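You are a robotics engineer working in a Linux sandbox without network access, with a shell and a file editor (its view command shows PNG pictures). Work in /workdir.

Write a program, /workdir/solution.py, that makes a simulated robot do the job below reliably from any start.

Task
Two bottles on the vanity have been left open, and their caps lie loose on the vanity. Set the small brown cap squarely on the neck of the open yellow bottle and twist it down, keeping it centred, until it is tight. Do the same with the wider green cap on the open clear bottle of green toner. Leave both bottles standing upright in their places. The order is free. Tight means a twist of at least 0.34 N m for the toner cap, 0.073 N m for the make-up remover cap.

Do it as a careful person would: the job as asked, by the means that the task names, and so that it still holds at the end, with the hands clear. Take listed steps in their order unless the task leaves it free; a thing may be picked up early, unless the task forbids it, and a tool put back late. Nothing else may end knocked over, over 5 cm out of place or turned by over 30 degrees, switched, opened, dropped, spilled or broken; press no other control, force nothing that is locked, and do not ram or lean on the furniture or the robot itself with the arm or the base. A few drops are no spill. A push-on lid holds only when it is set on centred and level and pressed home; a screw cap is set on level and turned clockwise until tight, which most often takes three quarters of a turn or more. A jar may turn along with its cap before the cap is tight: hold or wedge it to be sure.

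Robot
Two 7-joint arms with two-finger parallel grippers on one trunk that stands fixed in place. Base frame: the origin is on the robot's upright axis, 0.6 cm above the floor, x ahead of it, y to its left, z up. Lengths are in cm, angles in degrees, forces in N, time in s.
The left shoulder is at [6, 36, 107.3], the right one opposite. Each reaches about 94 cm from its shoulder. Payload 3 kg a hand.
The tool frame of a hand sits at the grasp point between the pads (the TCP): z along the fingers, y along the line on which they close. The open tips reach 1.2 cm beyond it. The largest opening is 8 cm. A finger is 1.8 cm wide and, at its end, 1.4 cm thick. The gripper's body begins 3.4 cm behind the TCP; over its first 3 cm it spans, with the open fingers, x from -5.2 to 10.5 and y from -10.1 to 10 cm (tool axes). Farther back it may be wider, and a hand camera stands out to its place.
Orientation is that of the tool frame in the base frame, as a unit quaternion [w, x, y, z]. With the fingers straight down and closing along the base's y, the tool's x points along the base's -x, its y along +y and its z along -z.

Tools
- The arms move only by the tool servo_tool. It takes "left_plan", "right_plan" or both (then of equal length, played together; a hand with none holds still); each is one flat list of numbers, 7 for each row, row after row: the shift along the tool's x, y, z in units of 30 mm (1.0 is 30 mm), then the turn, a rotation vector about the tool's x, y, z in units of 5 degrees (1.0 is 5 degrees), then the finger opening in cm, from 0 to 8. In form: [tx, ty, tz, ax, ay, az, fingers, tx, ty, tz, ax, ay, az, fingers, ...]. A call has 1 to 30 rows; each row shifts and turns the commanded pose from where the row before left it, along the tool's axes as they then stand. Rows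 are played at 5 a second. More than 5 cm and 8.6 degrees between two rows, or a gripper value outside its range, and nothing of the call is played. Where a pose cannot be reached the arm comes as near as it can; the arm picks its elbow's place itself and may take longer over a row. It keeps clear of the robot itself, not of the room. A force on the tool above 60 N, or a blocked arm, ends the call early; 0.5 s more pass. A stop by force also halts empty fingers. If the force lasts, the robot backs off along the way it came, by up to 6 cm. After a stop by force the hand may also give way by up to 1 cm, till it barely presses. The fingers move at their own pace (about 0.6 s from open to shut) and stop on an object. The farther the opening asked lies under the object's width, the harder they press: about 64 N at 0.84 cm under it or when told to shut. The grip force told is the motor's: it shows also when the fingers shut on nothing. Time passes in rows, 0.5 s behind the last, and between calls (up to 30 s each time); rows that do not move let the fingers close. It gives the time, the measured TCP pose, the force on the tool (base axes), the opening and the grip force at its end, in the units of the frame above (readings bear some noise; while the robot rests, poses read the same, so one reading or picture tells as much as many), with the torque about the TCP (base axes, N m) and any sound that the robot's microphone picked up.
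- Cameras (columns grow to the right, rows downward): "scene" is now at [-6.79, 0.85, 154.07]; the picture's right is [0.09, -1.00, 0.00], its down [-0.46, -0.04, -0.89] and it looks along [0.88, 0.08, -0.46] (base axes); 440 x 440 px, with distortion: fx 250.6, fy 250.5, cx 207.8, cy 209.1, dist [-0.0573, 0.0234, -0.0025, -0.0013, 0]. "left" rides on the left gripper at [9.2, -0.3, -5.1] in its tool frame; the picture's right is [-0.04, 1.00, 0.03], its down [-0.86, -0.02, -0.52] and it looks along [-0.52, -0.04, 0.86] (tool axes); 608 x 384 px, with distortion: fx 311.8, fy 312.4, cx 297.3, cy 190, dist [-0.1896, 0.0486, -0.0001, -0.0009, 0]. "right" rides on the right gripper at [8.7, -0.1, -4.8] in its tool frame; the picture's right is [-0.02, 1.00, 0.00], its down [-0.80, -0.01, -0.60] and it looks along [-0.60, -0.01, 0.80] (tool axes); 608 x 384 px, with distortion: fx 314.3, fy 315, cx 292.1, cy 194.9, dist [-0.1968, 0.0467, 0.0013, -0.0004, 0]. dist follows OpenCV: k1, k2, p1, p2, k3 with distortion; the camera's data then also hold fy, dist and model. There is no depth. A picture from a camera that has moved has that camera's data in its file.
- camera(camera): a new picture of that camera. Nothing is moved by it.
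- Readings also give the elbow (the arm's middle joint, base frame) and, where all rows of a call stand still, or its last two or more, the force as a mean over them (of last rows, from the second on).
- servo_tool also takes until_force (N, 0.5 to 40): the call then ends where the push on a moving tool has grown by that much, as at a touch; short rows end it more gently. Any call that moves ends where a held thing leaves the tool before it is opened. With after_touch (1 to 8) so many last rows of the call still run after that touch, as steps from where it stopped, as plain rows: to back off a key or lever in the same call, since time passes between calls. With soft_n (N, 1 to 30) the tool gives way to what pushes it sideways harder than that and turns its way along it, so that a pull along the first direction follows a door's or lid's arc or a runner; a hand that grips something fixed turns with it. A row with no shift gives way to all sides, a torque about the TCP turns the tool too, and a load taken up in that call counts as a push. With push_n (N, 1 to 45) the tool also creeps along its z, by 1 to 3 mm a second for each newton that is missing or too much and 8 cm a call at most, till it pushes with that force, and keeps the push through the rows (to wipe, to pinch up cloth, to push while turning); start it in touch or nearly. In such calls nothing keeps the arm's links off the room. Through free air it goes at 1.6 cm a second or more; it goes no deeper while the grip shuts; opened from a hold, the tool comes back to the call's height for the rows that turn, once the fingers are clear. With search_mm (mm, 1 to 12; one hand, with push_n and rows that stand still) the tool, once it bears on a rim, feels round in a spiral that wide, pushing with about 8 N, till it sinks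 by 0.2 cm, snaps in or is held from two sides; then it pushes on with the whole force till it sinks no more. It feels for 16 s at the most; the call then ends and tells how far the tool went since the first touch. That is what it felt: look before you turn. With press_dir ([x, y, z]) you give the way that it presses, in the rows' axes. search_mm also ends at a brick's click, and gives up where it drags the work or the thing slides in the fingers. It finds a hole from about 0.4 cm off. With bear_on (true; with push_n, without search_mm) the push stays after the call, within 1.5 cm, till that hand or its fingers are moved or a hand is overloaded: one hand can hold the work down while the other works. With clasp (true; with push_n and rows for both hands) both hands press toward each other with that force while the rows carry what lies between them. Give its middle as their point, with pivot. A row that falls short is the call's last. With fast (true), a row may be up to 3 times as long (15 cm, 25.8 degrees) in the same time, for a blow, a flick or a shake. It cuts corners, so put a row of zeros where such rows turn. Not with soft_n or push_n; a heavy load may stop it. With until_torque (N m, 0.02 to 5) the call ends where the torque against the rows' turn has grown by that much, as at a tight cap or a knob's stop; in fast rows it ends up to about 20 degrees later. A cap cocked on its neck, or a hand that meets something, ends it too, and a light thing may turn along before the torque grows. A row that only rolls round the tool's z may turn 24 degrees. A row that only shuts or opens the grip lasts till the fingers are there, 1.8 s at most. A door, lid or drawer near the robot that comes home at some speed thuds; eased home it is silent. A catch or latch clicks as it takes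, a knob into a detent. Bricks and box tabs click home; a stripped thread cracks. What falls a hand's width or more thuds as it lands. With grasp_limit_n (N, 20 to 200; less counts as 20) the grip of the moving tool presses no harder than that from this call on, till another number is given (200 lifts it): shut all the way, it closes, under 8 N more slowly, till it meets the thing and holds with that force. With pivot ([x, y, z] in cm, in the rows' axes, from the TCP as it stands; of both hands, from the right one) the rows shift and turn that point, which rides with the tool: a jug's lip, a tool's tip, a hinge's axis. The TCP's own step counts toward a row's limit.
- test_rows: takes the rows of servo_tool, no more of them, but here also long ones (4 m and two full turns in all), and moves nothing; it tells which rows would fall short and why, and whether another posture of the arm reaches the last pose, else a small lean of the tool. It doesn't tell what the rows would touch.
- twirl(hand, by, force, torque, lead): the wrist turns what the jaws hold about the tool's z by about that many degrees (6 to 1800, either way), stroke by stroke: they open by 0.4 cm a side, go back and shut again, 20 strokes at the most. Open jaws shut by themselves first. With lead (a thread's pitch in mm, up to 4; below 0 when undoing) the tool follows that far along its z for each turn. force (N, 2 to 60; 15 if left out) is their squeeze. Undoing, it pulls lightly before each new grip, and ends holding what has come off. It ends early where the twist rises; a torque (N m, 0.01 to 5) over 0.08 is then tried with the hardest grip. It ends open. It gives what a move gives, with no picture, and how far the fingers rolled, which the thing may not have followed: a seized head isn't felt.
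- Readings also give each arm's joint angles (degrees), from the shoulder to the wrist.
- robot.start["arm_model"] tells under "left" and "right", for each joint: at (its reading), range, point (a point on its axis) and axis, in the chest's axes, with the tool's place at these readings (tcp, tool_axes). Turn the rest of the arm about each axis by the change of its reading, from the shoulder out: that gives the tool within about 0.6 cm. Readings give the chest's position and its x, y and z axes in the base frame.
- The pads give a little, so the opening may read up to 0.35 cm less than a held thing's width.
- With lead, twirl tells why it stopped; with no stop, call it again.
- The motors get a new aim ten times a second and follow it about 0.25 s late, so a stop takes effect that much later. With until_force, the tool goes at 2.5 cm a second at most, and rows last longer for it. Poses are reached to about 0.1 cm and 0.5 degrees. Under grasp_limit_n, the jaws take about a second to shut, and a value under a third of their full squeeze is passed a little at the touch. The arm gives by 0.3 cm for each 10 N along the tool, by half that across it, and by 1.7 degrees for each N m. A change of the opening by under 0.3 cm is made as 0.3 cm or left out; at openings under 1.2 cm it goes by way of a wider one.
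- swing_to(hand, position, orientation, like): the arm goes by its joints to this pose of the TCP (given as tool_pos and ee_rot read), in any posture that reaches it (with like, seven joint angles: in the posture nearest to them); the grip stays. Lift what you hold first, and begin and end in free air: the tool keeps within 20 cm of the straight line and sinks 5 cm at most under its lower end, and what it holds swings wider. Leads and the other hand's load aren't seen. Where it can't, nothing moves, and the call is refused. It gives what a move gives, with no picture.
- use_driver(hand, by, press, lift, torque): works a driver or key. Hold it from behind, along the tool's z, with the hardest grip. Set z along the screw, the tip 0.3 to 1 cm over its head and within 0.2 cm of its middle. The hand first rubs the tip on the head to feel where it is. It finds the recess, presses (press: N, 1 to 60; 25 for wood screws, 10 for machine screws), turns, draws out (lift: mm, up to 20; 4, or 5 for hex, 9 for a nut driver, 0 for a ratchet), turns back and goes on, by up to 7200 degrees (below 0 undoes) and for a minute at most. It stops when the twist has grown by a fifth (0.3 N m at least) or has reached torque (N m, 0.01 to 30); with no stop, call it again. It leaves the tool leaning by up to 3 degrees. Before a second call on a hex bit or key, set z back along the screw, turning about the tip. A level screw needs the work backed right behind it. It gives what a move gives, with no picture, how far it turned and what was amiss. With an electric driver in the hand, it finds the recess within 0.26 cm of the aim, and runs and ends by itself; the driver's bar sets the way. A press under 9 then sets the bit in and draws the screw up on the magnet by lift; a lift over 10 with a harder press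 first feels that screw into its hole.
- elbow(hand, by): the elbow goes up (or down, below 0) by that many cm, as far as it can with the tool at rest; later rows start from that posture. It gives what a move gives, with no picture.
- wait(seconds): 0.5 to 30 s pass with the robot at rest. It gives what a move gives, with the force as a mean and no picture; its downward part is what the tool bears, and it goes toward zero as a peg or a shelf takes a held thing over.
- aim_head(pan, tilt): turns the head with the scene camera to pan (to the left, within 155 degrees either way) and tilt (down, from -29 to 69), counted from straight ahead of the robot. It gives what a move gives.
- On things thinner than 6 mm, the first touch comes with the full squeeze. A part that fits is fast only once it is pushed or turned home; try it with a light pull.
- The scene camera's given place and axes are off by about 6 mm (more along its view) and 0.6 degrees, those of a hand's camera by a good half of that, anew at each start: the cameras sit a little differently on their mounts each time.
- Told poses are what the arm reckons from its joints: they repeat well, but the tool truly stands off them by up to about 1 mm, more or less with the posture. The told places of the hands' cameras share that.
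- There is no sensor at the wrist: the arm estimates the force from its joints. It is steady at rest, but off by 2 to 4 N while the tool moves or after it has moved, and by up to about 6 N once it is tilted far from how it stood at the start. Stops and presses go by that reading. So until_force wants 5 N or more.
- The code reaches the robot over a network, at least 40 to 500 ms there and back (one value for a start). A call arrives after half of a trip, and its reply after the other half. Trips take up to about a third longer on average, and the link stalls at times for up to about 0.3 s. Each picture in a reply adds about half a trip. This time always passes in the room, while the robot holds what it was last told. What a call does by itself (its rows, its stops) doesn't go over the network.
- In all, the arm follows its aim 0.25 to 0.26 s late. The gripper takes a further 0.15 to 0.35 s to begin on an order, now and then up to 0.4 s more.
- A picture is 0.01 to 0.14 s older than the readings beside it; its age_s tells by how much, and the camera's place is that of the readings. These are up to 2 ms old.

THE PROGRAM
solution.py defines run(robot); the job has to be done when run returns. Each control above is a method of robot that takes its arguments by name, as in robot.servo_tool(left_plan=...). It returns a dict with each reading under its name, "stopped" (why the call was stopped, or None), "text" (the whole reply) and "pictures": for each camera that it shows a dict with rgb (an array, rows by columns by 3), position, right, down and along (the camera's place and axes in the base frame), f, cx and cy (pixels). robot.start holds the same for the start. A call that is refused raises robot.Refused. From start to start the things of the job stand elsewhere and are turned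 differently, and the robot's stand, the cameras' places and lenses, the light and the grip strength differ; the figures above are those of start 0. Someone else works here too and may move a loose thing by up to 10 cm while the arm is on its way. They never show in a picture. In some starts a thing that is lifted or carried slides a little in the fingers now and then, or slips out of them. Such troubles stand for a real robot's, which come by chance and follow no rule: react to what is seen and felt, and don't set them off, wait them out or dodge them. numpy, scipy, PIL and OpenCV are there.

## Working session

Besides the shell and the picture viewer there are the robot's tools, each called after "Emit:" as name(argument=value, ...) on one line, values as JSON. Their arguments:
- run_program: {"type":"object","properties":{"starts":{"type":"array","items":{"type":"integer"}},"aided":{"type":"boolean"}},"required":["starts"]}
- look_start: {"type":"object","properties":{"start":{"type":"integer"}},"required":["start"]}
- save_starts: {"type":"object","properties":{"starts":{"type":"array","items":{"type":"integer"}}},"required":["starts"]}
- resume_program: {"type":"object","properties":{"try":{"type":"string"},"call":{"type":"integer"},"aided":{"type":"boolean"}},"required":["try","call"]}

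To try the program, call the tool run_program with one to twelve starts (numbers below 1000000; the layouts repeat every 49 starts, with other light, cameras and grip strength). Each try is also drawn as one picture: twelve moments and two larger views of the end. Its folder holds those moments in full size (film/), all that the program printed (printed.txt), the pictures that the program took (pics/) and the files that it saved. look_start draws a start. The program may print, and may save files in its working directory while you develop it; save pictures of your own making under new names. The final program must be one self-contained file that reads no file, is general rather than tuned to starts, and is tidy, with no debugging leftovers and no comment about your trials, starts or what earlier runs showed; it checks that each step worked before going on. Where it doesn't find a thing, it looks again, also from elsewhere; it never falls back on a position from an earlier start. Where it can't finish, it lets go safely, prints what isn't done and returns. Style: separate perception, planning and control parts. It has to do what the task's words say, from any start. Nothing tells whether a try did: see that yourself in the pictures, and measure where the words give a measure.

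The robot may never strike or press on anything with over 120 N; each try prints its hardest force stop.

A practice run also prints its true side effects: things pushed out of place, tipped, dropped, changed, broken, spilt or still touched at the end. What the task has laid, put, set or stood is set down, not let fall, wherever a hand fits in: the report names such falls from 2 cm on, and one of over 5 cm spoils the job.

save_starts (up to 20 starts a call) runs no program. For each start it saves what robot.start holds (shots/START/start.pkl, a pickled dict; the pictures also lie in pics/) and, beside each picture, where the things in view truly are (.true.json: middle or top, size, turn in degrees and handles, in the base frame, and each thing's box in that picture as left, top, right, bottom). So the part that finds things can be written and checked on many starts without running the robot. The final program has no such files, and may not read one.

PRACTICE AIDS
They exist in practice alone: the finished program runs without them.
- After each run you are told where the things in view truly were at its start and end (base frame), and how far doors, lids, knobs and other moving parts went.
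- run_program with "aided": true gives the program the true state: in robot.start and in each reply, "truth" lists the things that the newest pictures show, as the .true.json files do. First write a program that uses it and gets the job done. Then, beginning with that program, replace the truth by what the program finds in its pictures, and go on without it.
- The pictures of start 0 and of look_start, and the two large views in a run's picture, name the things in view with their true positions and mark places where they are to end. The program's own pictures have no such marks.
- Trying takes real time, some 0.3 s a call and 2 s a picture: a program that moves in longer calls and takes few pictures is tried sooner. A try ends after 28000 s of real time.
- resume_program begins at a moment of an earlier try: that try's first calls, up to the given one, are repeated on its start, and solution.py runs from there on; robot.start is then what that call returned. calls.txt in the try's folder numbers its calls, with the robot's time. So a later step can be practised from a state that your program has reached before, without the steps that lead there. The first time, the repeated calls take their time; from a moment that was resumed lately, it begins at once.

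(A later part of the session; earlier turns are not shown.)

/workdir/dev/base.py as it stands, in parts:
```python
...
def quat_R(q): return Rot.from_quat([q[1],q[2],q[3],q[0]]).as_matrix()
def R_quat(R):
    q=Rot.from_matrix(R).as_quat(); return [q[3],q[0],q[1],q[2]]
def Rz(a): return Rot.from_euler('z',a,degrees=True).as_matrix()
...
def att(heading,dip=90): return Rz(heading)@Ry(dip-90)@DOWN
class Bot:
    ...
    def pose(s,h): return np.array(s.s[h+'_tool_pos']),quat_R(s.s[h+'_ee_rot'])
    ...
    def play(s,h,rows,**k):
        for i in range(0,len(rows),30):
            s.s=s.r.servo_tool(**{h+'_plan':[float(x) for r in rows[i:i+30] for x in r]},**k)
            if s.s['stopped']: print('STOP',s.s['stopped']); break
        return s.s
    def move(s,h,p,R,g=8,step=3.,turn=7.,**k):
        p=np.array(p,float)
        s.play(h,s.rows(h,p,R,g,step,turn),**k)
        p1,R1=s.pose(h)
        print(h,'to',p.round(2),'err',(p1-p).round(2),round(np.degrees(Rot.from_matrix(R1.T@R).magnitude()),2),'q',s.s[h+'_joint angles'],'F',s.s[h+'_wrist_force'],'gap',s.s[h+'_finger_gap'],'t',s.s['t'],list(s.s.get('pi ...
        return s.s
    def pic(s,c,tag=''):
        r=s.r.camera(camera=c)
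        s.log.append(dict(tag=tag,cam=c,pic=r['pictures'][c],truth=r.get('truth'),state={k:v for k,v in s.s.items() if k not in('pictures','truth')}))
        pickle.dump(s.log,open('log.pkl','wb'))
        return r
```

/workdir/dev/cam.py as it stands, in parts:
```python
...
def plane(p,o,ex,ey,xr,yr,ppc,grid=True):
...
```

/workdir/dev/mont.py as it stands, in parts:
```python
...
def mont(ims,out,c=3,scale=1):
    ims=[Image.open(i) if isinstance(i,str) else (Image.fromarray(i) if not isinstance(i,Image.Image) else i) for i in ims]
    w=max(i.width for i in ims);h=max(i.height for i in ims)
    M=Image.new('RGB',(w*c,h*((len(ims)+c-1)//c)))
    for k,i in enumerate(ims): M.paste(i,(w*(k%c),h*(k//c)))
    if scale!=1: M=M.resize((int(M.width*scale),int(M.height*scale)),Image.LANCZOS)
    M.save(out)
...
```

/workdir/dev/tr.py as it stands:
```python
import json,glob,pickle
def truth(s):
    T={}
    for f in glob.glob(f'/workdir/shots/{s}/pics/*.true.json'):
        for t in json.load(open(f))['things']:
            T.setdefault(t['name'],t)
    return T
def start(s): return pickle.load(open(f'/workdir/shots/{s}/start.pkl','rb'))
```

View /workdir/dev/a.png

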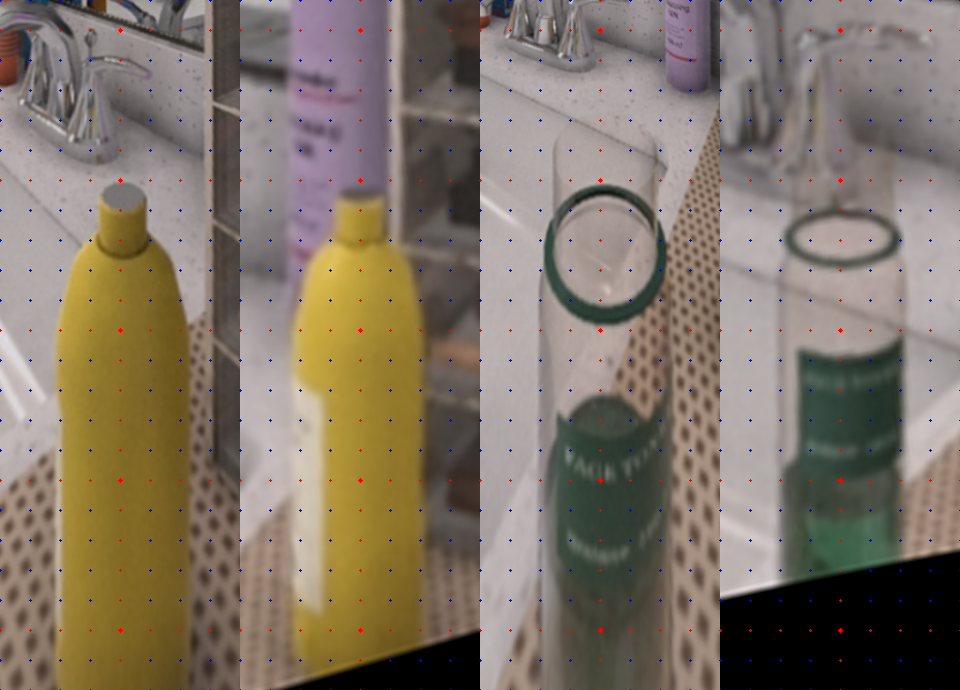

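View /workdir/dev/b.png

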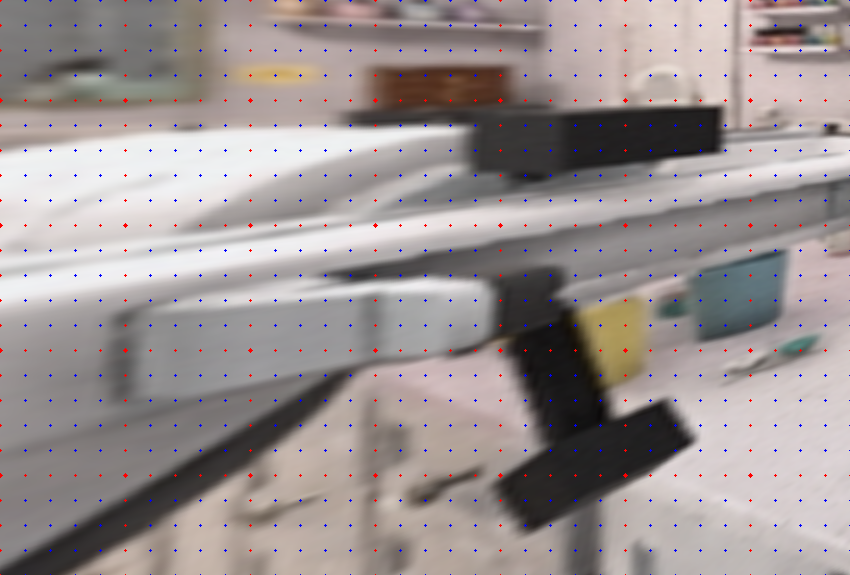

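```bash
cd /workdir/dev; cat > kin.py <<'E'
from base import *
from tr import *
from scipy.optimize import least_squares
class Arm:
    def __init__(s,st,h):
        m=st['arm_model'][h]; C=np.array(st['chest axes']).T; c=np.array(st['chest position'])
        s.q0=np.array(m['at']); s.rng=np.array(m['range']); s.P=np.array(m['point'])@C.T+c
        s.A=np.array(m['axis'])@C.T; s.A/=np.linalg.norm(s.A,axis=1)[:,None]; s.tcp=C@m['tcp']+c; s.R=C@np.array(m['tool_axes']).T
    def fk(s,q):
        R=np.eye(3);t=np.zeros(3);P=[];A=[]
        Rs=Rot.from_rotvec(s.A*np.radians(q-s.q0)[:,None]).as_matrix()
        for i in range(7):
            P.append(R@s.P[i]+t);A.append(R@s.A[i])
            t=R@(s.P[i]-Rs[i]@s.P[i])+t;R=R@Rs[i]
        return R@s.tcp+t,R@s.R,np.array(P),np.array(A)
    def ik(s,p,R,q,ez=None,w=0.002):
        q=np.array(q,float)
        def f(x):
            p1,R1,P,A=s.fk(x)
            r=[p1-p,Rot.from_matrix(R1@R.T).as_rotvec()*50,w*(x-q)]
            if ez is not None: r.append([0.05*(P[3,2]-ez)])
            return np.concatenate(r)
        r=least_squares(f,np.clip(q,s.rng[:,0]+2.1,s.rng[:,1]-2.1),bounds=(s.rng[:,0]+2,s.rng[:,1]-2))
        return r.x,np.linalg.norm(r.fun[:6])
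E
python3 -c "
from kin import *
np.set_printoptions(suppress=True,precision=0,linewidth=200)
a=Arm(start(0),'left')
print(a.fk(np.array([98.0, -87.5, -86.4, 163.8, -39.2, -2.2, -46.7]))[0], a.fk(a.q0)[3][5])
for p in ([56,-5,96],[56,10,96],[62,15,96],[71,5.5,96],[81,1,96],[89.7,3.6,97],[83.3,-6.4,96]):
  for hd in (-25,-45,-70,-90):
    q,e=a.ik(np.array(p),att(hd,12),[6,20,0,110,-40,0,-20],ez=128)
    _,_,P,A=a.fk(q)
    print(p,hd,q,round(e,2),'elbow',P[3],'wrist',P[4],'ax6',A[5]*10)
"
```

```text
[ 42.  10. 115.] [0. 1. 0.]
[56, -5, 96] -25 [114.  82. -78. 129.   0. -31.  82.] 7.75 elbow [  0.   4. 110.] wrist [ 38.   5. 100.] ax6 [ 2.  0. 10.]
[56, -5, 96] -45 [-32.  72.  74. 124.  -0. -31. -69.] 13.24 elbow [ 36.  46. 115.] wrist [ 46.  10. 101.] ax6 [ 1.  4. -9.]
[56, -5, 96] -70 [-30.  67.  60. 127. -45. -31. -34.] 0.05 elbow [ 36.  45. 116.] wrist [44. 14. 93.] ax6 [ 7.  4. -5.]
[56, -5, 96] -90 [ -26.   82.   70.   87. -162.  -31.   73.] 0.3 elbow [ 38.  43. 109.] wrist [64. 16. 98.] ax6 [ 3. -2.  9.]
[56, 10, 96] -25 [120.  72. -80. 144.   0. -31.  73.] 17.25 elbow [ -2.   5. 116.] wrist [ 35.  11. 103.] ax6 [3. 2. 9.]
[56, 10, 96] -45 [-64.  85.  79. 147.  -1. -31. -88.] 7.68 elbow [ 27.  61. 108.] wrist [ 40.  24. 101.] ax6 [ -1.   2. -10.]
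[56, 10, 96] -70 [-49.  63.  55. 129. -88. -31.   1.] 0.03 elbow [ 31.  54. 118.] wrist [49. 31. 92.] ax6 [9. 3. 0.]
[56, 10, 96] -90 [ -48.   79.   70.  106. -162.  -31.   68.] 4.63 elbow [ 33.  54. 111.] wrist [60. 30. 97.] ax6 [ 4. -2.  9.]
[62, 15, 96] -25 [-63.  73.  78. 136.  -0. -31. -72.] 15.38 elbow [ 27.  60. 115.] wrist [ 47.  28. 102.] ax6 [-1.  4. -9.]
[62, 15, 96] -45 [-63.  85.  78. 142.  -2. -31. -87.] 2.58 elbow [ 28.  60. 109.] wrist [ 43.  25. 100.] ax6 [ -1.   2. -10.]
[62, 15, 96] -70 [ -50.   70.   59.  106. -126.  -31.   40.] 0.06 elbow [ 31.  55. 114.] wrist [60. 37. 94.] ax6 [8. 1. 6.]
[62, 15, 96] -90 [ -50.   79.   70.  104. -162.  -31.   67.] 10.03 elbow [ 32.  55. 111.] wrist [62. 33. 97.] ax6 [ 4. -2.  9.]
[71, 5.5, 96] -25 [ 28.  40.  -4. 103.   0. -31.   2.] 12.23 elbow [ 30.  24. 126.] wrist [ 57.  12. 101.] ax6 [4. 9. 0.]
[71, 5.5, 96] -45 [-38.  83.  76. 117.  -2. -31. -79.] 1.54 elbow [ 36.  49. 109.] wrist [51. 15. 99.] ax6 [ -0.   3. -10.]
[71, 5.5, 96] -70 [ -29.   83.   68.   71. -159.  -31.   75.] 0.24 elbow [ 38.  45. 108.] wrist [72. 28. 98.] ax6 [ 3. -1.  9.]
[71, 5.5, 96] -90 [ -33.   82.   70.   84. -162.  -31.   72.] 12.32 elbow [ 37.  46. 109.] wrist [68. 25. 98.] ax6 [ 3. -2.  9.]
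[81, 1, 96] -25 [ 25.  60.  -0.  75.   0. -31.   0.] 4.63 elbow [ 35.  23. 116.] wrist [64.  9. 94.] ax6 [4. 9. 0.]
[81, 1, 96] -45 [ -5.  67.  33.  79. -49. -31.   5.] 0.05 elbow [ 38.  34. 113.] wrist [66. 17. 92.] ax6 [7. 7. 1.]
[81, 1, 96] -70 [  12.   49.    8.   78.   99.   50. -128.] 0.02 elbow [ 34.  29. 122.] wrist [ 68.  17. 106.] ax6 [-6. -1. -8.]
[81, 1, 96] -90 [   9.   60.    8.   60.   79.   70. -117.] 0.05 elbow [ 37.  30. 116.] wrist [ 73.  20. 104.] ax6 [-5.  2. -9.]
[89.7, 3.6, 97] -25 [ 14.  70.  12.  59. -10. -26.  -3.] 0.09 elbow [ 37.  27. 110.] wrist [69. 13. 93.] ax6 [ 4.  9. -0.]
[89.7, 3.6, 97] -45 [  21.   59.   -1.   58.  118.   28. -126.] 0.05 elbow [ 35.  25. 117.] wrist [ 71.  12. 106.] ax6 [-5. -3. -8.]
[89.7, 3.6, 97] -70 [   9.   69.   11.   44.   82.   51. -109.] 0.12 elbow [ 38.  29. 111.] wrist [ 75.  19. 104.] ax6 [-4.  1. -9.]
[89.7, 3.6, 97] -90 [ -5.  91.  75.  27.   3.  66. -93.] 3.89 elbow [ 38.  31. 105.] wrist [ 77.  24. 102.] ax6 [ -0.   2. -10.]
[83.3, -6.4, 96] -25 [ 33.  68.  -5.  65.  11. -31.  -3.] 0.07 elbow [ 33.  19. 112.] wrist [63.  2. 92.] ax6 [ 4.  9. -1.]
[83.3, -6.4, 96] -45 [ -2.  80.  51.  66. -37. -19. -22.] 0.09 elbow [ 38.  31. 108.] wrist [65.  7. 92.] ax6 [ 6.  7. -4.]
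[83.3, -6.4, 96] -70 [  20.   59.    5.   60.   98.   45. -120.] 0.05 elbow [ 35.  25. 116.] wrist [ 69.   9. 105.] ax6 [-5. -0. -8.]
[83.3, -6.4, 96] -90 [  5.  84.  52.  31.  30.  59. -98.] 0.46 elbow [ 37.  27. 106.] wrist [ 74.  14. 102.] ax6 [ -1.   2. -10.]
```

```bash
cd /workdir/dev; python3 -c "
from kin import *
np.set_printoptions(suppress=True,precision=0,linewidth=200)
a=Arm(start(0),'left')
for p in ([45,25,115],[54,-15,96],[56,-5,96],[56,10,96],[60,24,96],[71,5.5,96],[78,22,96],[81,1,96],[89.7,3.6,97],[83.3,-6.4,96],[90,-6,96]):
  for hd in (-10,-30,-50,-70,-90):
    q,e=a.ik(np.array(p),att(hd,10),[12,49,8,78,110,50,-128],ez=128)
    _,_,P,A=a.fk(q)
    print(p,hd,q,round(e,2),'elbow',P[3],'wrist',P[4],'ax6',A[5]*10)
"
```

```text
[45, 25, 115] -10 [ -20.  -59.   47.  162.  155.   17. -118.] 0.0 elbow [-15.  22. 128.] wrist [ 24.  21. 123.] ax6 [-2. -4. -9.]
[45, 25, 115] -30 [ -22.  -60.   37.  169.  131.   44. -110.] 0.0 elbow [-15.  22. 129.] wrist [ 24.  28. 122.] ax6 [-3. -2. -9.]
[45, 25, 115] -50 [ -45.  -60.   38.  168.  116.   84. -110.] 0.0 elbow [ -8.  16. 129.] wrist [ 26.  35. 122.] ax6 [-4. -1. -9.]
[45, 25, 115] -70 [ -74.  -57.   50.  159.  108.  121. -118.] 0.0 elbow [  5.  12. 129.] wrist [ 31.  41. 123.] ax6 [-5. -0. -9.]
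[45, 25, 115] -90 [  61.  -54.  -64.  150.   41.   56. -107.] 0.0 elbow [  1.  60. 129.] wrist [ 37.  45. 121.] ax6 [-3.  2. -9.]
[54, -15, 96] -10 [103.  69. -51. 100.  86. -31. -12.] 0.04 elbow [  5.   4. 114.] wrist [ 32. -13.  91.] ax6 [ 1. 10. -2.]
[54, -15, 96] -30 [121.  97. -83. 106. 162.  16. -66.] 2.26 elbow [ -3.   5. 102.] wrist [ 32. -12.  98.] ax6 [ 0.  5. -9.]
[54, -15, 96] -50 [  49.   24.   -6.  116.  162.   40. -165.] 4.83 elbow [ 20.  21. 133.] wrist [ 44.   1. 109.] ax6 [-8. -5. -2.]
[54, -15, 96] -70 [  -5.   39.   51.  112.  137.   31. -178.] 0.0 elbow [ 30.  32. 129.] wrist [ 47.   3. 108.] ax6 [-9. -3. -0.]
[54, -15, 96] -90 [  -1.   38.   44.  110.  100.   41. -149.] 0.0 elbow [ 30.  31. 129.] wrist [ 50.   4. 107.] ax6 [-9.  1. -5.]
[56, -5, 96] -10 [119.  94. -78. 109. 162.   1. -64.] 0.11 elbow [ -2.   5. 103.] wrist [34. -9. 96.] ax6 [-1.  5. -9.]
[56, -5, 96] -30 [124.  97. -84. 123. 162.  30. -67.] 4.96 elbow [ -5.   6. 103.] wrist [ 33.  -3. 100.] ax6 [-0.  5. -9.]
[56, -5, 96] -50 [ -13.   27.   50.  126.  162.   41. -190.] 0.08 elbow [ 26.  34. 133.] wrist [ 45.  10. 108.] ax6 [-7. -7.  2.]
[56, -5, 96] -70 [ -28.   42.   65.  122.  124.   29. -176.] 0.0 elbow [ 30.  41. 129.] wrist [ 49.  13. 108.] ax6 [-9. -3. -1.]
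[56, -5, 96] -90 [ -24.   40.   57.  119.   87.   41. -147.] 0.0 elbow [ 31.  39. 129.] wrist [ 51.  14. 107.] ax6 [-8.  1. -5.]
[56, 10, 96] -10 [125.  97. -80. 134. 162.  21. -62.] 3.48 elbow [ -5.   6. 102.] wrist [34.  4. 99.] ax6 [-1.  5. -9.]
[56, 10, 96] -30 [ -58.   37.   73.  144.  162.   48. -206.] 5.03 elbow [ 24.  50. 131.] wrist [ 43.  27. 105.] ax6 [-4. -8.  4.]
[56, 10, 96] -50 [ -60.   45.   78.  137.  144.   31. -200.] 0.0 elbow [ 25.  52. 128.] wrist [ 46.  26. 108.] ax6 [-7. -6.  3.]
[56, 10, 96] -70 [ -59.   45.   77.  135.  100.   29. -165.] 0.0 elbow [ 25.  52. 128.] wrist [ 47.  27. 108.] ax6 [-9. -3. -3.]
[56, 10, 96] -90 [ -54.   42.   68.  130.   67.   45. -141.] 0.0 elbow [ 26.  50. 129.] wrist [ 50.  29. 106.] ax6 [-8.  1. -6.]
[60, 24, 96] -10 [ -75.   38.   73.  147.  162.   52. -207.] 7.7 elbow [ 19.  55. 131.] wrist [ 42.  38. 104.] ax6 [-2. -9.  5.]
[60, 24, 96] -30 [   3.    6.    3.  146.  151.   54. -167.] 0.01 elbow [ 17.  35. 138.] wrist [ 43.  32. 108.] ax6 [-5. -8. -2.]
[60, 24, 96] -50 [  -5.    9.    4.  142.  121.   62. -156.] 0.01 elbow [ 19.  36. 137.] wrist [ 45.  36. 107.] ax6 [-7. -5. -4.]
[60, 24, 96] -70 [  63.   43.  -73.  136.  120.  108. -139.] 0.0 elbow [ 24.  19. 129.] wrist [ 48.  40. 106.] ax6 [-8. -2. -6.]
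[60, 24, 96] -90 [  43.   40.  -58.  120.   97.  113. -146.] 0.0 elbow [ 28.  25. 129.] wrist [ 55.  43. 107.] ax6 [-8.  1. -6.]
[71, 5.5, 96] -10 [ 97.  97. -83. 103. 162.  17. -66.] 2.45 elbow [ 10.   4. 102.] wrist [49.  0. 98.] ax6 [-1.  4. -9.]
[71, 5.5, 96] -30 [  22.   27.    0.  112.  162.   39. -167.] 3.61 elbow [ 26.  28. 132.] wrist [ 55.  16. 109.] ax6 [-6. -8. -2.]
[71, 5.5, 96] -50 [ -19.   37.   44.  109.  133.   33. -170.] 0.0 elbow [ 30.  38. 129.] wrist [ 58.  19. 108.] ax6 [-8. -6. -2.]
[71, 5.5, 96] -70 [  -9.   35.   28.  106.  102.   48. -145.] 0.0 elbow [ 31.  36. 129.] wrist [ 60.  22. 107.] ax6 [-8. -2. -6.]
[71, 5.5, 96] -90 [   9.   39.    2.   95.   89.   74. -133.] 0.0 elbow [ 32.  32. 126.] wrist [ 65.  25. 106.] ax6 [-7.  1. -7.]
[78, 22, 96] -10 [ 82.  97. -87. 107. 162.  36. -70.] 5.98 elbow [ 19.   6. 103.] wrist [ 57.  15. 102.] ax6 [-2.  4. -9.]
[78, 22, 96] -30 [ -23.   35.   34.  106.  144.   34. -173.] 0.0 elbow [ 30.  41. 129.] wrist [ 61.  31. 108.] ax6 [-5. -9. -1.]
[78, 22, 96] -50 [ -14.   34.   19.  105.  113.   48. -146.] 0.0 elbow [ 30.  39. 129.] wrist [ 62.  34. 107.] ax6 [-7. -5. -5.]
[78, 22, 96] -70 [  -2.   39.   -0.   96.   96.   70. -134.] 0.0 elbow [ 32.  37. 127.] wrist [ 65.  38. 106.] ax6 [-7. -1. -7.]
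[78, 22, 96] -90 [  -5.   50.    0.   77.   79.   88. -127.] 0.02 elbow [ 35.  39. 121.] wrist [ 71.  41. 105.] ax6 [-6.  1. -8.]
[81, 1, 96] -10 [ 75.  97. -84.  70. 162.   6. -68.] 0.19 elbow [ 22.   8. 103.] wrist [59. -3. 97.] ax6 [-1.  4. -9.]
[81, 1, 96] -30 [  32.   45.  -10.   81.  162.   27. -158.] 2.04 elbow [ 31.  22. 124.] wrist [ 64.   9. 108.] ax6 [-5. -8. -4.]
[81, 1, 96] -50 [  23.   45.   -1.   84.  132.   38. -143.] 0.01 elbow [ 32.  25. 124.] wrist [ 65.  12. 107.] ax6 [-7. -4. -6.]
[81, 1, 96] -70 [  17.   49.   -0.   78.  106.   55. -129.] 0.02 elbow [ 34.  27. 122.] wrist [ 68.  17. 105.] ax6 [-6. -1. -8.]
[81, 1, 96] -90 [  13.   60.    0.   60.   87.   74. -119.] 0.05 elbow [ 37.  29. 116.] wrist [ 73.  21. 104.] ax6 [-5.  2. -9.]
[89.7, 3.6, 97] -10 [ 46.  93. -65.  31. 123.  -8. -52.] 0.13 elbow [ 33.  19. 102.] wrist [67.  1. 95.] ax6 [-0.  6. -8.]
[89.7, 3.6, 97] -30 [  27.   61.   -9.   53.  150.   17. -145.] 0.06 elbow [ 35.  23. 116.] wrist [ 71.   9. 108.] ax6 [-5. -7. -6.]
[89.7, 3.6, 97] -50 [  21.   59.   -4.   59.  117.   36. -125.] 0.05 elbow [ 36.  25. 116.] wrist [ 72.  14. 106.] ax6 [-5. -3. -8.]
[89.7, 3.6, 97] -70 [  14.   69.   -2.   44.   95.   56. -111.] 0.13 elbow [ 38.  28. 111.] wrist [ 75.  19. 104.] ax6 [-4.  0. -9.]
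[89.7, 3.6, 97] -90 [ -5.  91.  76.  27.   4.  66. -94.] 3.92 elbow [ 38.  31. 105.] wrist [ 77.  24. 101.] ax6 [ -1.   2. -10.]
[83.3, -6.4, 96] -10 [ 64.  87. -64.  67.  37. -15.  36.] 0.1 elbow [ 27.  11. 105.] wrist [63.  3. 93.] ax6 [2. 8. 6.]
[83.3, -6.4, 96] -30 [  52.   68.  -41.   54.  162.   15. -125.] 2.33 elbow [ 30.  14. 113.] wrist [ 64.  -3. 106.] ax6 [-4. -4. -8.]
[83.3, -6.4, 96] -50 [  30.   56.   -4.   65.  131.   31. -136.] 0.03 elbow [ 33.  21. 118.] wrist [ 66.   4. 106.] ax6 [-6. -4. -7.]
[83.3, -6.4, 96] -70 [  24.   60.   -2.   61.  105.   49. -121.] 0.05 elbow [ 35.  24. 116.] wrist [ 69.   9. 104.] ax6 [-5. -0. -8.]
[83.3, -6.4, 96] -90 [   6.   83.   46.   31.   39.   60. -101.] 0.5 elbow [ 37.  27. 105.] wrist [ 74.  14. 101.] ax6 [ -2.   2. -10.]
[90, -6, 96] -10 [ 40.  91. -72.  29. -14.   2.  89.] 0.37 elbow [ 35.  22. 104.] wrist [ 71.   6. 100.] ax6 [ 2. -0. 10.]
[90, -6, 96] -30 [ 46.  95. -80.  25. 162.  10. -80.] 1.76 elbow [ 34.  19. 103.] wrist [66. -2. 99.] ax6 [ -1.   2. -10.]
[90, -6, 96] -50 [  39.   83.  -48.   32.  143.   34. -101.] 0.39 elbow [ 35.  20. 106.] wrist [ 70.   4. 101.] ax6 [ -3.   0. -10.]
[90, -6, 96] -70 [  6.  92.  75.  27.   7.  36. -91.] 1.87 elbow [ 36.  25. 104.] wrist [ 73.  11. 100.] ax6 [ -1.   2. -10.]
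[90, -6, 96] -90 [  2.  92.  78.  27.   3.  58. -93.] 6.3 elbow [ 37.  27. 104.] wrist [ 75.  16. 101.] ax6 [ -1.   2. -10.]
```

```bash
cd /workdir; cat dev/base.py > solution.py; cat >> solution.py <<'E'

def run(robot):
    b=Bot(robot)
    T={t['name']:np.array(t['centre']) for t in robot.start['truth']}
    robot.aim_head(pan=0,tilt=42)
    b.move('right',[45,-25,120],att(0))
    b.move('left',[48,30,122],att(0))
    b.s=robot.swing_to(hand='left',position=[55,15,116],orientation=R_quat(att(-70,10)),like=[10,0,0,125,110,70,-130]); print(b.s['text'][:700])
    b.move('left',[62,-8,116],att(-90,0))
    b.move('right',[35,-1,112],att(0,35)); b.pic('right')
    b.move('right',[42,-1,114],att(0,35)); b.pic('right')
    b.move('left',[62,-8,116],att(-90,0)@Rz(90)); b.pic('right')
    b.move('right',[40,-25,120],att(0))
    for dip in (0,15):
        b.move('left',[52,0,108],att(-65,dip),g=4.3)
        for dz in (7,5,4):
          for hd in (-65,25,115):
            b.move('right',[52,0,122],att(hd),g=3.3)
            rows=b.rows('right',np.array([52,0,108+dz]),att(hd),3.3,step=1)
            r=robot.test_rows(right_plan=[float(x) for r in rows for x in r])
            print('TEST',dip,dz,hd,len(rows),r['text'][:400])
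        b.move('right',[52,-20,122],att(25),g=3.3)
E
```

```text
(no output)
```

Emit:
run_program(starts=[0], aided=true)

```text
start 0: the program ran to its end; ended at 103 s after 52 calls; force stops 0; side effects: none; picture: runs/004_start0/film.png
truly, at the start (base frame, cm): make-up remover bottle middle [81.6, 1.4, 93.3], turned -164.0 degrees; toner bottle middle [70.9, 5.5, 94.1], turned -44.0 degrees; make-up remover cap middle [61.3, -15.5, 86.9], turned -92.0 degrees; lipstick cap middle [90.8, -14.9, 117.2], turned -122.0 degrees; mascara middle [91.3, -17.0, 118.0], turned -92.0 degrees; lipstick middle [90.8, -14.9, 115.5], turned -122.0 degrees; lipstick cap middle [91.4, -12.9, 117.2], turned -122.0 degrees; lipstick cap middle [91.1, -10.7, 117.2], turned -122.0 degrees; toner cap middle [56.1, -4.4, 86.9], turned -88.0 degrees; lipstick middle [91.4, -12.9, 115.5], turned -122.0 degrees; lipstick middle [91.1, -10.7, 115.5], turned -122.0 degrees; eye cream tube middle [91.3, -6.9, 116.8], turned -104.0 degrees; eye pencil middle [67.6, -10.7, 86.1], turned -10.0 degrees; lash serum cap middle [94.7, -15.1, 124.2], turned -122.0 degrees; tweezers arm middle [65.4, -6.3, 86.1], turned to -0.0 degrees (shut 0.0, open 5.0); tweezers middle [65.2, -5.9, 86.1], turned -156.0 degrees
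truly, at the end (base frame, cm): make-up remover bottle middle [81.6, 1.4, 93.3], turned -164.0 degrees; toner bottle middle [70.9, 5.5, 94.1], turned -44.0 degrees; toner cap middle [56.1, -4.4, 86.9], turned -88.0 degrees; tweezers middle [65.2, -5.9, 86.1], turned -156.0 degrees; tweezers middle [66.3, -2.5, 86.1], turned -158.0 degrees; tweezers arm middle [66.4, -2.9, 86.1], turned to -0.0 degrees (shut 0.0, open 5.0); tweezers arm middle [65.4, -6.3, 86.1], turned to -0.0 degrees (shut 0.0, open 5.0); make-up remover cap middle [61.3, -15.5, 86.9], turned -92.0 degrees; eye pencil middle [67.6, -10.7, 86.1], turned -10.0 degrees; lip pencil middle [76.7, -6.9, 86.1], turned -180.0 degrees; eye pencil middle [77.2, -5.7, 86.0], turned -178.0 degrees; lip brush middle [77.7, -4.0, 86.0], turned 2.0 degrees; eyeshadow brush middle [78.1, -8.6, 86.1], turned -4.0 degrees; powder brush middle [74.4, -13.9, 87.1], turned 4.0 degrees; woven vinyl mat middle [81.4, -6.6, 85.5], turned -92.0 degrees; tail comb middle [73.1, -18.3, 85.9], turned 177.0 degrees
truly, parts that move: tweezers arm turns from 0 (shut) to 5 (open) degrees: -0 at the start, -0 to -0 on the way, -0 at the end; tweezers arm turns from 0 (shut) to 5 (open) degrees: -0 at the start, -0 to -0 on the way, -0 at the end; tweezers arm turns from 0 (shut) to 5 (open) degrees: -0 at the start, -0 to -0 on the way, -0 at the end; blush compact lid turns from 0 (shut) to 125 (open) degrees: -0 at the start, -0 to -0 on the way, -0 at the end; blush compact lid turns from 0 (shut) to 125 (open) degrees: -0 at the start, -0 to -0 on the way, -0 at the end
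49.9, 103.2, -46.1] F [0.7, -0.9, -1.3] gap 3.34 t 60.7 []
TEST 0 4 115 10 every row is in reach
right to [ 52. -20. 122.] err [-0.04  0.   -0.01] 0.37 q [-71.8, 46.7, 119.2, 108.6, -40.0, 96.8, 27.0] F [-1.6, -1.2, -2.3] gap 3.34 t 63.9 []
left to [ 52.   0. 108.] err [ 0.05  0.06 -0.05] 0.57 q [-50.1, 67.4, 95.7, 146.1, 19.6, -28.7, -84.0] F [0.2, 3.3, -0.8] gap 4.3 t 65.0 []
right to [ 52.   0. 122.] err [-0.09 -0.04  0.14] 0.28 q [-30.4, 14.5, 77.5, 90.7, -14.0, 86.2, 112.5] F [0.8, -1.1, -0.8] gap 3.34 t 68.3 []
TEST 15 7 -65 8 every row is in reach
right to [ 52.   0. 122.] err [ 0.06 -0.03  0.  ] 0.42 q [-33.8, 31.3, 92.9, 89.9, -31.2, 91.2, 33.8] F [-0.9, -1.9, -1.1] gap 3.34 t 71.6 []
TEST 15 7 25 8 every row is in reach
right to [ 52.   0. 122.] err [-0.01 -0.    0.04] 0.54 q [-29.1, 47.1, 102.5, 87.7, -47.1, 101.0, -47.6] F [0.5, -0.3, -0.9] gap 3.34 t 74.8 []
TEST 15 7 115 8 every row is in reach
right to [ 52.   0. 122.] err [ 0.01  0.08 -0.03] 6.32 q [-6.8, 86.2, 135.2, 84.8, -89.4, 134.8, -208.7] F [0.8, -1.1, -0.2] gap 3.34 t 80.6 []
TEST 15 5 -65 9 right hand would fall short: row 4, 6, 8 (row 4: joint 7 at its end (1 is at the shoulder); short by 0.4 cm and 1.0 degrees; another posture of the arm reaches the last pose)
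right to [ 52.   0. 122.] err [-0.04 -0.01 -0.01] 96.29 q [-6.7, 86.0, 135.1, 84.7, -89.2, 135.0, -208.7] F [0.9, -0.7, -0.6] gap 3.34 t 81.4 []
TEST 15 5 25 14 right hand would fall short: row 1, 2, 3, 4, 5, 6, 7, 8, 9, 10, 11, 12, 13, 14 (row 1: joint 7 at its end (1 is at the shoulder); short by 0.6 cm and 7.0 degrees; another posture of the arm reaches the last pose)
right to [ 52.   0. 122.] err [-0.01 -0.1  -0.06] 0.42 q [-14.9, 76.2, 124.3, 85.1, -76.9, 124.7, -36.4] F [-0.7, -1.7, -0.7] gap 3.34 t 87.0 []
TEST 15 5 115 9 every row is in reach
right to [ 52.   0. 122.] err [-0.03 -0.06 -0.01] 0.2 q [-33.7, 23.5, 87.0, 90.3, -23.3, 88.6, 118.6] F [-1.1, 0.4, 0.8] gap 3.34 t 93.0 []
TEST 15 4 -65 10 every row is in reach
right to [ 52.   0. 122.] err [ 0.03  0.04 -0.02] 0.37 q [-32.6, 35.1, 95.0, 89.2, -34.8, 93.4, 36.0] F [1.0, -0.7, -0.1] gap 3.34 t 96.2 []
TEST 15 4 25 10 every row is in reach
right to [ 52.   0. 122.] err [-0.07  0.06  0.04] 0.42 q [-28.7, 49.7, 104.3, 87.9, -49.5, 102.1, -46.1] F [-0.7, -0.3, -1.6] gap 3.34 t 99.4 []
TEST 15 4 115 11 every row is in reach
right to [ 52. -20. 122.] err [-0.02 -0.04  0.03] 0.64 q [-72.3, 46.0, 119.1, 108.5, -39.3, 96.4, 26.8] F [0.6, -0.8, -0.5] gap 3.34 t 102.6 []
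```

```bash
cd /workdir/dev; grep -E "^(left to|right to|TEST|left_joint|left_elbow|STOP)" ../runs/004_start0/printed.txt | head -32 | cut -c1-170; python3 -c "
from tr import *; from base import *; from cam import *; from mont import mont
L=pickle.load(open('../runs/004_start0/log.pkl','rb'))
ims=[]
for i in (0,1):
    l=L[i];R=quat_R(l['state']['left_ee_rot']);print(R.T@(l['pic']['position']-l['state']['left_tool_pos']))
    ims.append(plane(l['pic'],l['state']['left_tool_pos'],R[:,2],-R[:,0],(-28,4),(-14,10),22))
l=L[2];R=quat_R(l['state']['left_ee_rot']);print(R.T@(l['pic']['position']-l['state']['left_tool_pos']))
ims.append(plane(l['pic'],l['state']['left_tool_pos'],R[:,2],R[:,1],(-28,4),(-12,12),22))
ims.append(l['pic']['rgb'])
mont(ims,'b.png',2)
for l in L:
  for t in l['truth']:
    if 'mat' in t['name']: print(t)
"
```

```text
right to [ 45. -25. 120.] err [ 0.02  0.02 -0.01] 0.2 q [8.9, -28.2, 5.5, 127.8, 2.7, 80.2, 13.4] F [0.6, -0.4, -0.9] gap 7.99 t 2.6 []
left to [ 48.  30. 122.] err [-0.08  0.03 -0.08] 0.16 q [4.3, -24.6, 3.0, 122.1, 1.4, 82.4, 6.7] F [1.0, -0.2, -1.0] gap 7.99 t 3.5 []
left_joint angles: [11.0, -14.9, -2.7, 140.2, 98.1, 61.0, -125.2]
left_elbow: [5.89, 36.4, 139.99]
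left to [ 62.  -8. 116.] err [-0.01 -0.01  0.1 ] 0.0 q [19.8, 17.6, 6.5, 105.1, 103.2, 67.2, -125.7] F [-0.3, 2.1, 0.0] gap 7.99 t 9.7 []
right to [ 35.  -1. 112.] err [-0.11 -0.07  0.02] 0.29 q [0.6, -52.9, 58.3, 155.3, -5.8, 24.2, 63.8] F [1.9, -3.8, -0.5] gap 7.99 t 12.3 []
right to [ 42.  -1. 114.] err [0.07 0.02 0.01] 0.56 q [-11.4, -44.6, 58.6, 148.9, -9.3, 18.0, 59.6] F [0.2, -2.6, -0.8] gap 7.99 t 13.5 []
left to [ 62.  -8. 116.] err [-0.04 -0.05  0.02] 0.24 q [-36.5, 79.6, 94.7, 111.5, 9.0, 14.7, -177.7] F [0.4, 1.8, 0.0] gap 7.99 t 19.1 []
right to [ 40. -25. 120.] err [-0.14  0.12 -0.03] 0.51 q [10.2, -37.2, 5.8, 134.5, 3.9, 82.3, 14.3] F [0.3, -0.4, -1.8] gap 7.99 t 21.6 []
left to [ 52.   0. 108.] err [ 0.15 -0.28  0.2 ] 2.77 q [-48.3, 91.3, 92.4, 146.9, 4.4, -33.0, -96.7] F [0.1, 1.4, 0.8] gap 4.3 t 25.1 []
right to [ 52.   0. 122.] err [ 0.05  0.02 -0.11] 0.63 q [7.8, 5.7, 32.2, 90.6, -3.2, 85.2, 105.5] F [-0.9, -0.9, -1.7] gap 3.34 t 27.6 []
TEST 0 7 -65 7 every row is in reach
right to [ 52.   0. 122.] err [ 0.05 -0.03 -0.03] 0.35 q [5.3, 5.1, 34.4, 91.3, -2.6, 84.4, 14.8] F [-0.8, -0.7, -0.6] gap 3.34 t 30.9 []
TEST 0 7 25 7 every row is in reach
right to [ 52.   0. 122.] err [ 0.11 -0.07  0.  ] 0.43 q [3.1, 5.3, 36.8, 91.2, -3.1, 84.4, -75.3] F [0.8, -0.6, -0.8] gap 3.34 t 34.1 []
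TEST 0 7 115 8 every row is in reach
right to [ 52.   0. 122.] err [-0.05  0.14 -0.11] 6.71 q [-4.9, 87.6, 137.1, 84.6, -92.0, 137.0, -208.4] F [0.5, -0.4, -1.9] gap 3.34 t 41.1 []
TEST 0 5 -65 9 right hand would fall short: row 2, 3, 4, 5, 7, 8, 9 (row 2: joint 7 at its end (1 is at the shoulder); short by 0.7 cm and 1.0 degrees; another posture of
right to [ 52.   0. 122.] err [ 0.21 -0.15 -0.34] 96.61 q [-5.3, 87.8, 137.0, 84.5, -91.7, 137.0, -208.6] F [0.1, 0.0, -1.1] gap 3.34 t 42.6 []
TEST 0 5 25 14 right hand would fall short: row 1, 2, 3, 4, 5, 6, 7, 8, 9, 10, 11, 12, 13, 14 (row 1: joint 7 at its end (1 is at the shoulder); short by 0.5 cm and 7.0 d
right to [ 52.   0. 122.] err [-0.1   0.09  0.04] 0.59 q [-12.1, 79.6, 127.9, 85.1, -81.3, 128.3, -35.6] F [-0.3, -0.8, -2.8] gap 3.34 t 48.3 []
TEST 0 5 115 10 every row is in reach
right to [ 52.   0. 122.] err [-0.11  0.05  0.01] 0.54 q [-33.6, 24.0, 87.4, 90.2, -23.7, 88.9, 118.6] F [-0.3, 0.4, 0.1] gap 3.34 t 54.2 []
TEST 0 4 -65 11 every row is in reach
right to [ 52.   0. 122.] err [ 0.01 -0.09  0.03] 0.6 q [-33.5, 35.1, 95.7, 89.8, -35.2, 92.9, 36.3] F [-0.1, -1.7, -2.2] gap 3.34 t 57.5 []
TEST 0 4 25 11 every row is in reach
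right to [ 52.   0. 122.] err [ 0.1   0.08 -0.01] 0.35 q [-27.8, 50.4, 104.2, 87.0, -49.9, 103.2, -46.1] F [0.7, -0.9, -1.3] gap 3.34 t 60.7 []
TEST 0 4 115 10 every row is in reach
right to [ 52. -20. 122.] err [-0.04  0.   -0.01] 0.37 q [-71.8, 46.7, 119.2, 108.6, -40.0, 96.8, 27.0] F [-1.6, -1.2, -2.3] gap 3.34 t 63.9 []
left to [ 52.   0. 108.] err [ 0.05  0.06 -0.05] 0.57 q [-50.1, 67.4, 95.7, 146.1, 19.6, -28.7, -84.0] F [0.2, 3.3, -0.8] gap 4.3 t 65.0 []
right to [ 52.   0. 122.] err [-0.09 -0.04  0.14] 0.28 q [-30.4, 14.5, 77.5, 90.7, -14.0, 86.2, 112.5] F [0.8, -1.1, -0.8] gap 3.34 t 68.3 []
TEST 15 7 -65 8 every row is in reach
[  8.46       -36.19199035  -7.07482398]
[  6.45       -29.01208779  -7.03610418]
[-28.97779059  -6.44786812  -6.83897283]
```

View /workdir/dev/b.png

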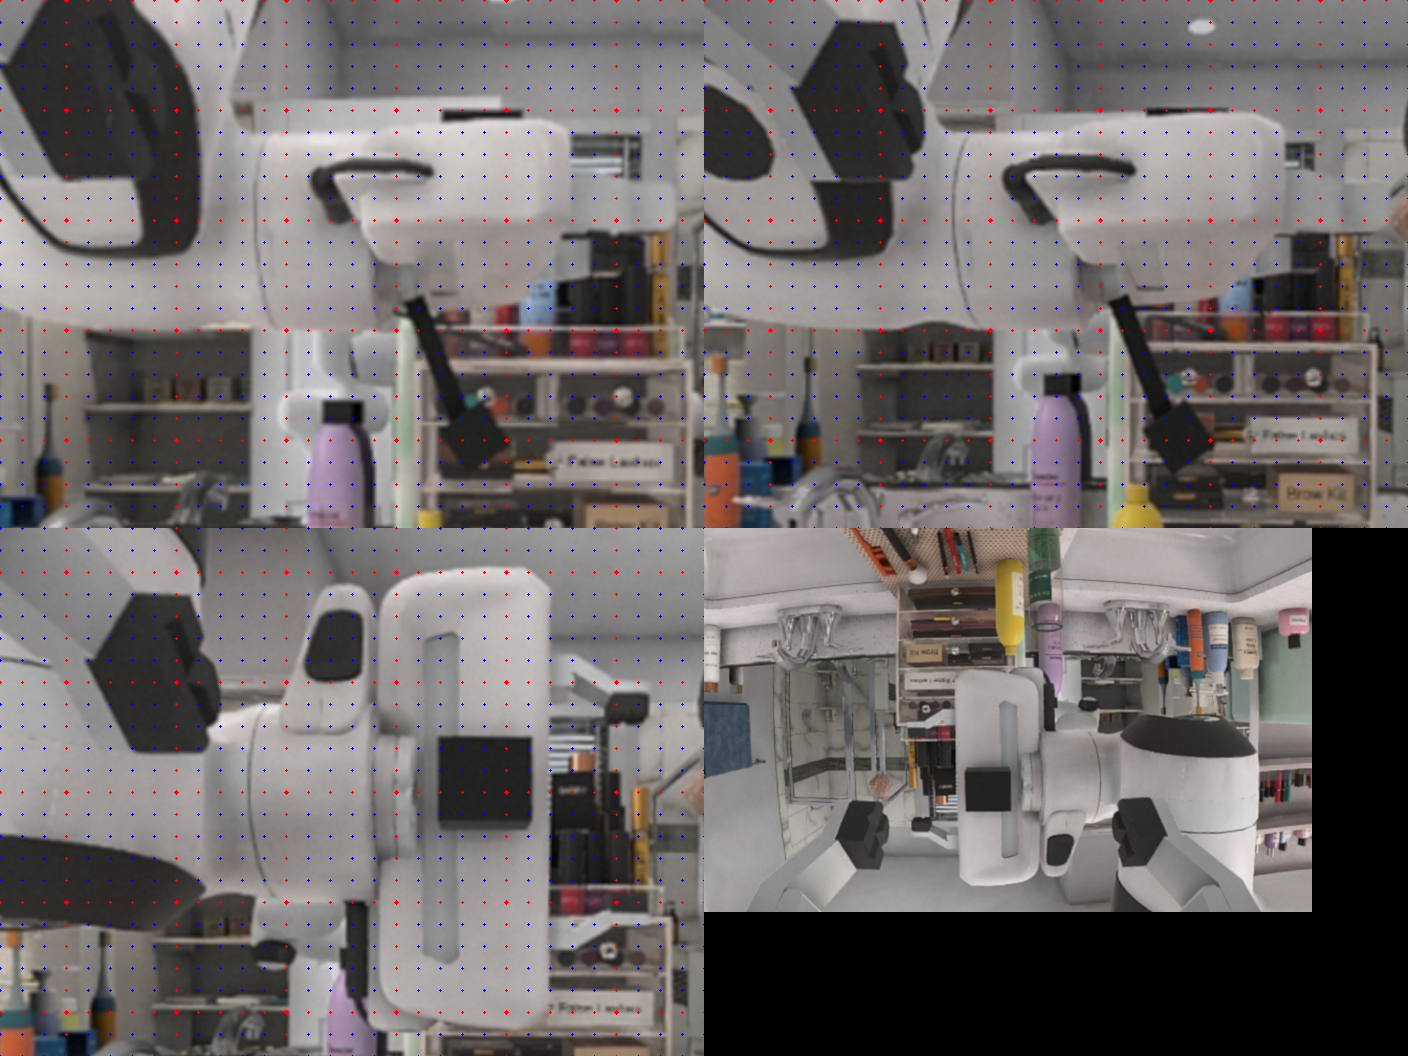

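```bash
cd /workdir; cat >> dev/base.py <<'E'
    def show(s,h,tag=''):
        d=s.s; p,R=s.pose(h)
        extra={k:v for k,v in d.items() if not k.startswith(('left','right','chest','head')) and k not in('text','t','truth','pictures') and v}
        print(tag,h,p,'hd %.1f'%np.degrees(np.arctan2(-R[1,0],-R[0,0])),'F',d[h+'_wrist_force'],'T',d[h+'_wrist_torque'],'gap',d[h+'_finger_gap'],d[h+'_finger_force'],'t',d['t'],extra)
    def grip(s,h,g,n=1,**k):
        s.play(h,[[0]*6+[g]]*n,**k); s.show(h,'grip')
E
cat dev/base.py > solution.py; cat >> solution.py <<'E'

def run(robot):
    b=Bot(robot)
    T={t['name']:np.array(t['centre']) for t in robot.start['truth']}
    robot.aim_head(pan=0,tilt=42)
    z0=T['toner bottle'][2]-8.4
    b.move('left',[48,32,122],att(0))
    b.s=robot.swing_to(hand='left',position=[55,25,116],orientation=R_quat(att(-65,10)),like=[10,0,0,125,110,70,-130])
    c=T['toner cap']
    b.move('right',[c[0],c[1],110],att(30))
    b.move('right',[c[0],c[1],95],att(30),g=6); b.pic('right')
    b.move('right',[c[0],c[1],c[2]+1.0],att(30),g=6,step=1.5)
    b.grip('right',0,grasp_limit_n=25)
    b.move('right',[c[0],c[1],c[2]+2.5],att(30),g=0,step=1.5); b.pic('right')
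    b.move('right',[c[0],c[1],112],att(30),g=0)
    b.move('right',[c[0],-18,112],att(115),g=0)
    t=T['toner bottle']; A=att(-65,10)
    G=np.array([t[0],t[1],z0+11.4])
    b.move('left',G-A[:,2]*9+[0,0,3],A)
    b.move('left',G-A[:,2]*6,A); b.pic('left')
    b.move('left',G,A,step=1)
    b.grip('left',0,grasp_limit_n=40)
    b.move('left',G+[0,0,.6],A,g=0,step=.3);b.pic('left')
    W=np.array([55.3,0,G[2]])
    b.move('left',W+[0,0,.6],A,g=0,step=1)
    b.move('left',W+[0,0,-1],A,g=0,step=.1,until_force=6); b.show('left'); b.pic('left')
    r=b.pic('scene'); t=[x for x in r['truth'] if x['name']=='toner bottle']; print(t)
    b.move('right',[W[0],W[1],110],att(115),g=0); r=b.pic('right')
    t=[x for x in r['truth'] if 'toner' in x['name']]; print(t)
    b.move('right',[W[0],W[1],106],att(150),g=0); r=b.pic('right')
    t=[x for x in r['truth'] if 'toner' in x['name']]; print(t)
E
```

```text
(no output)
```

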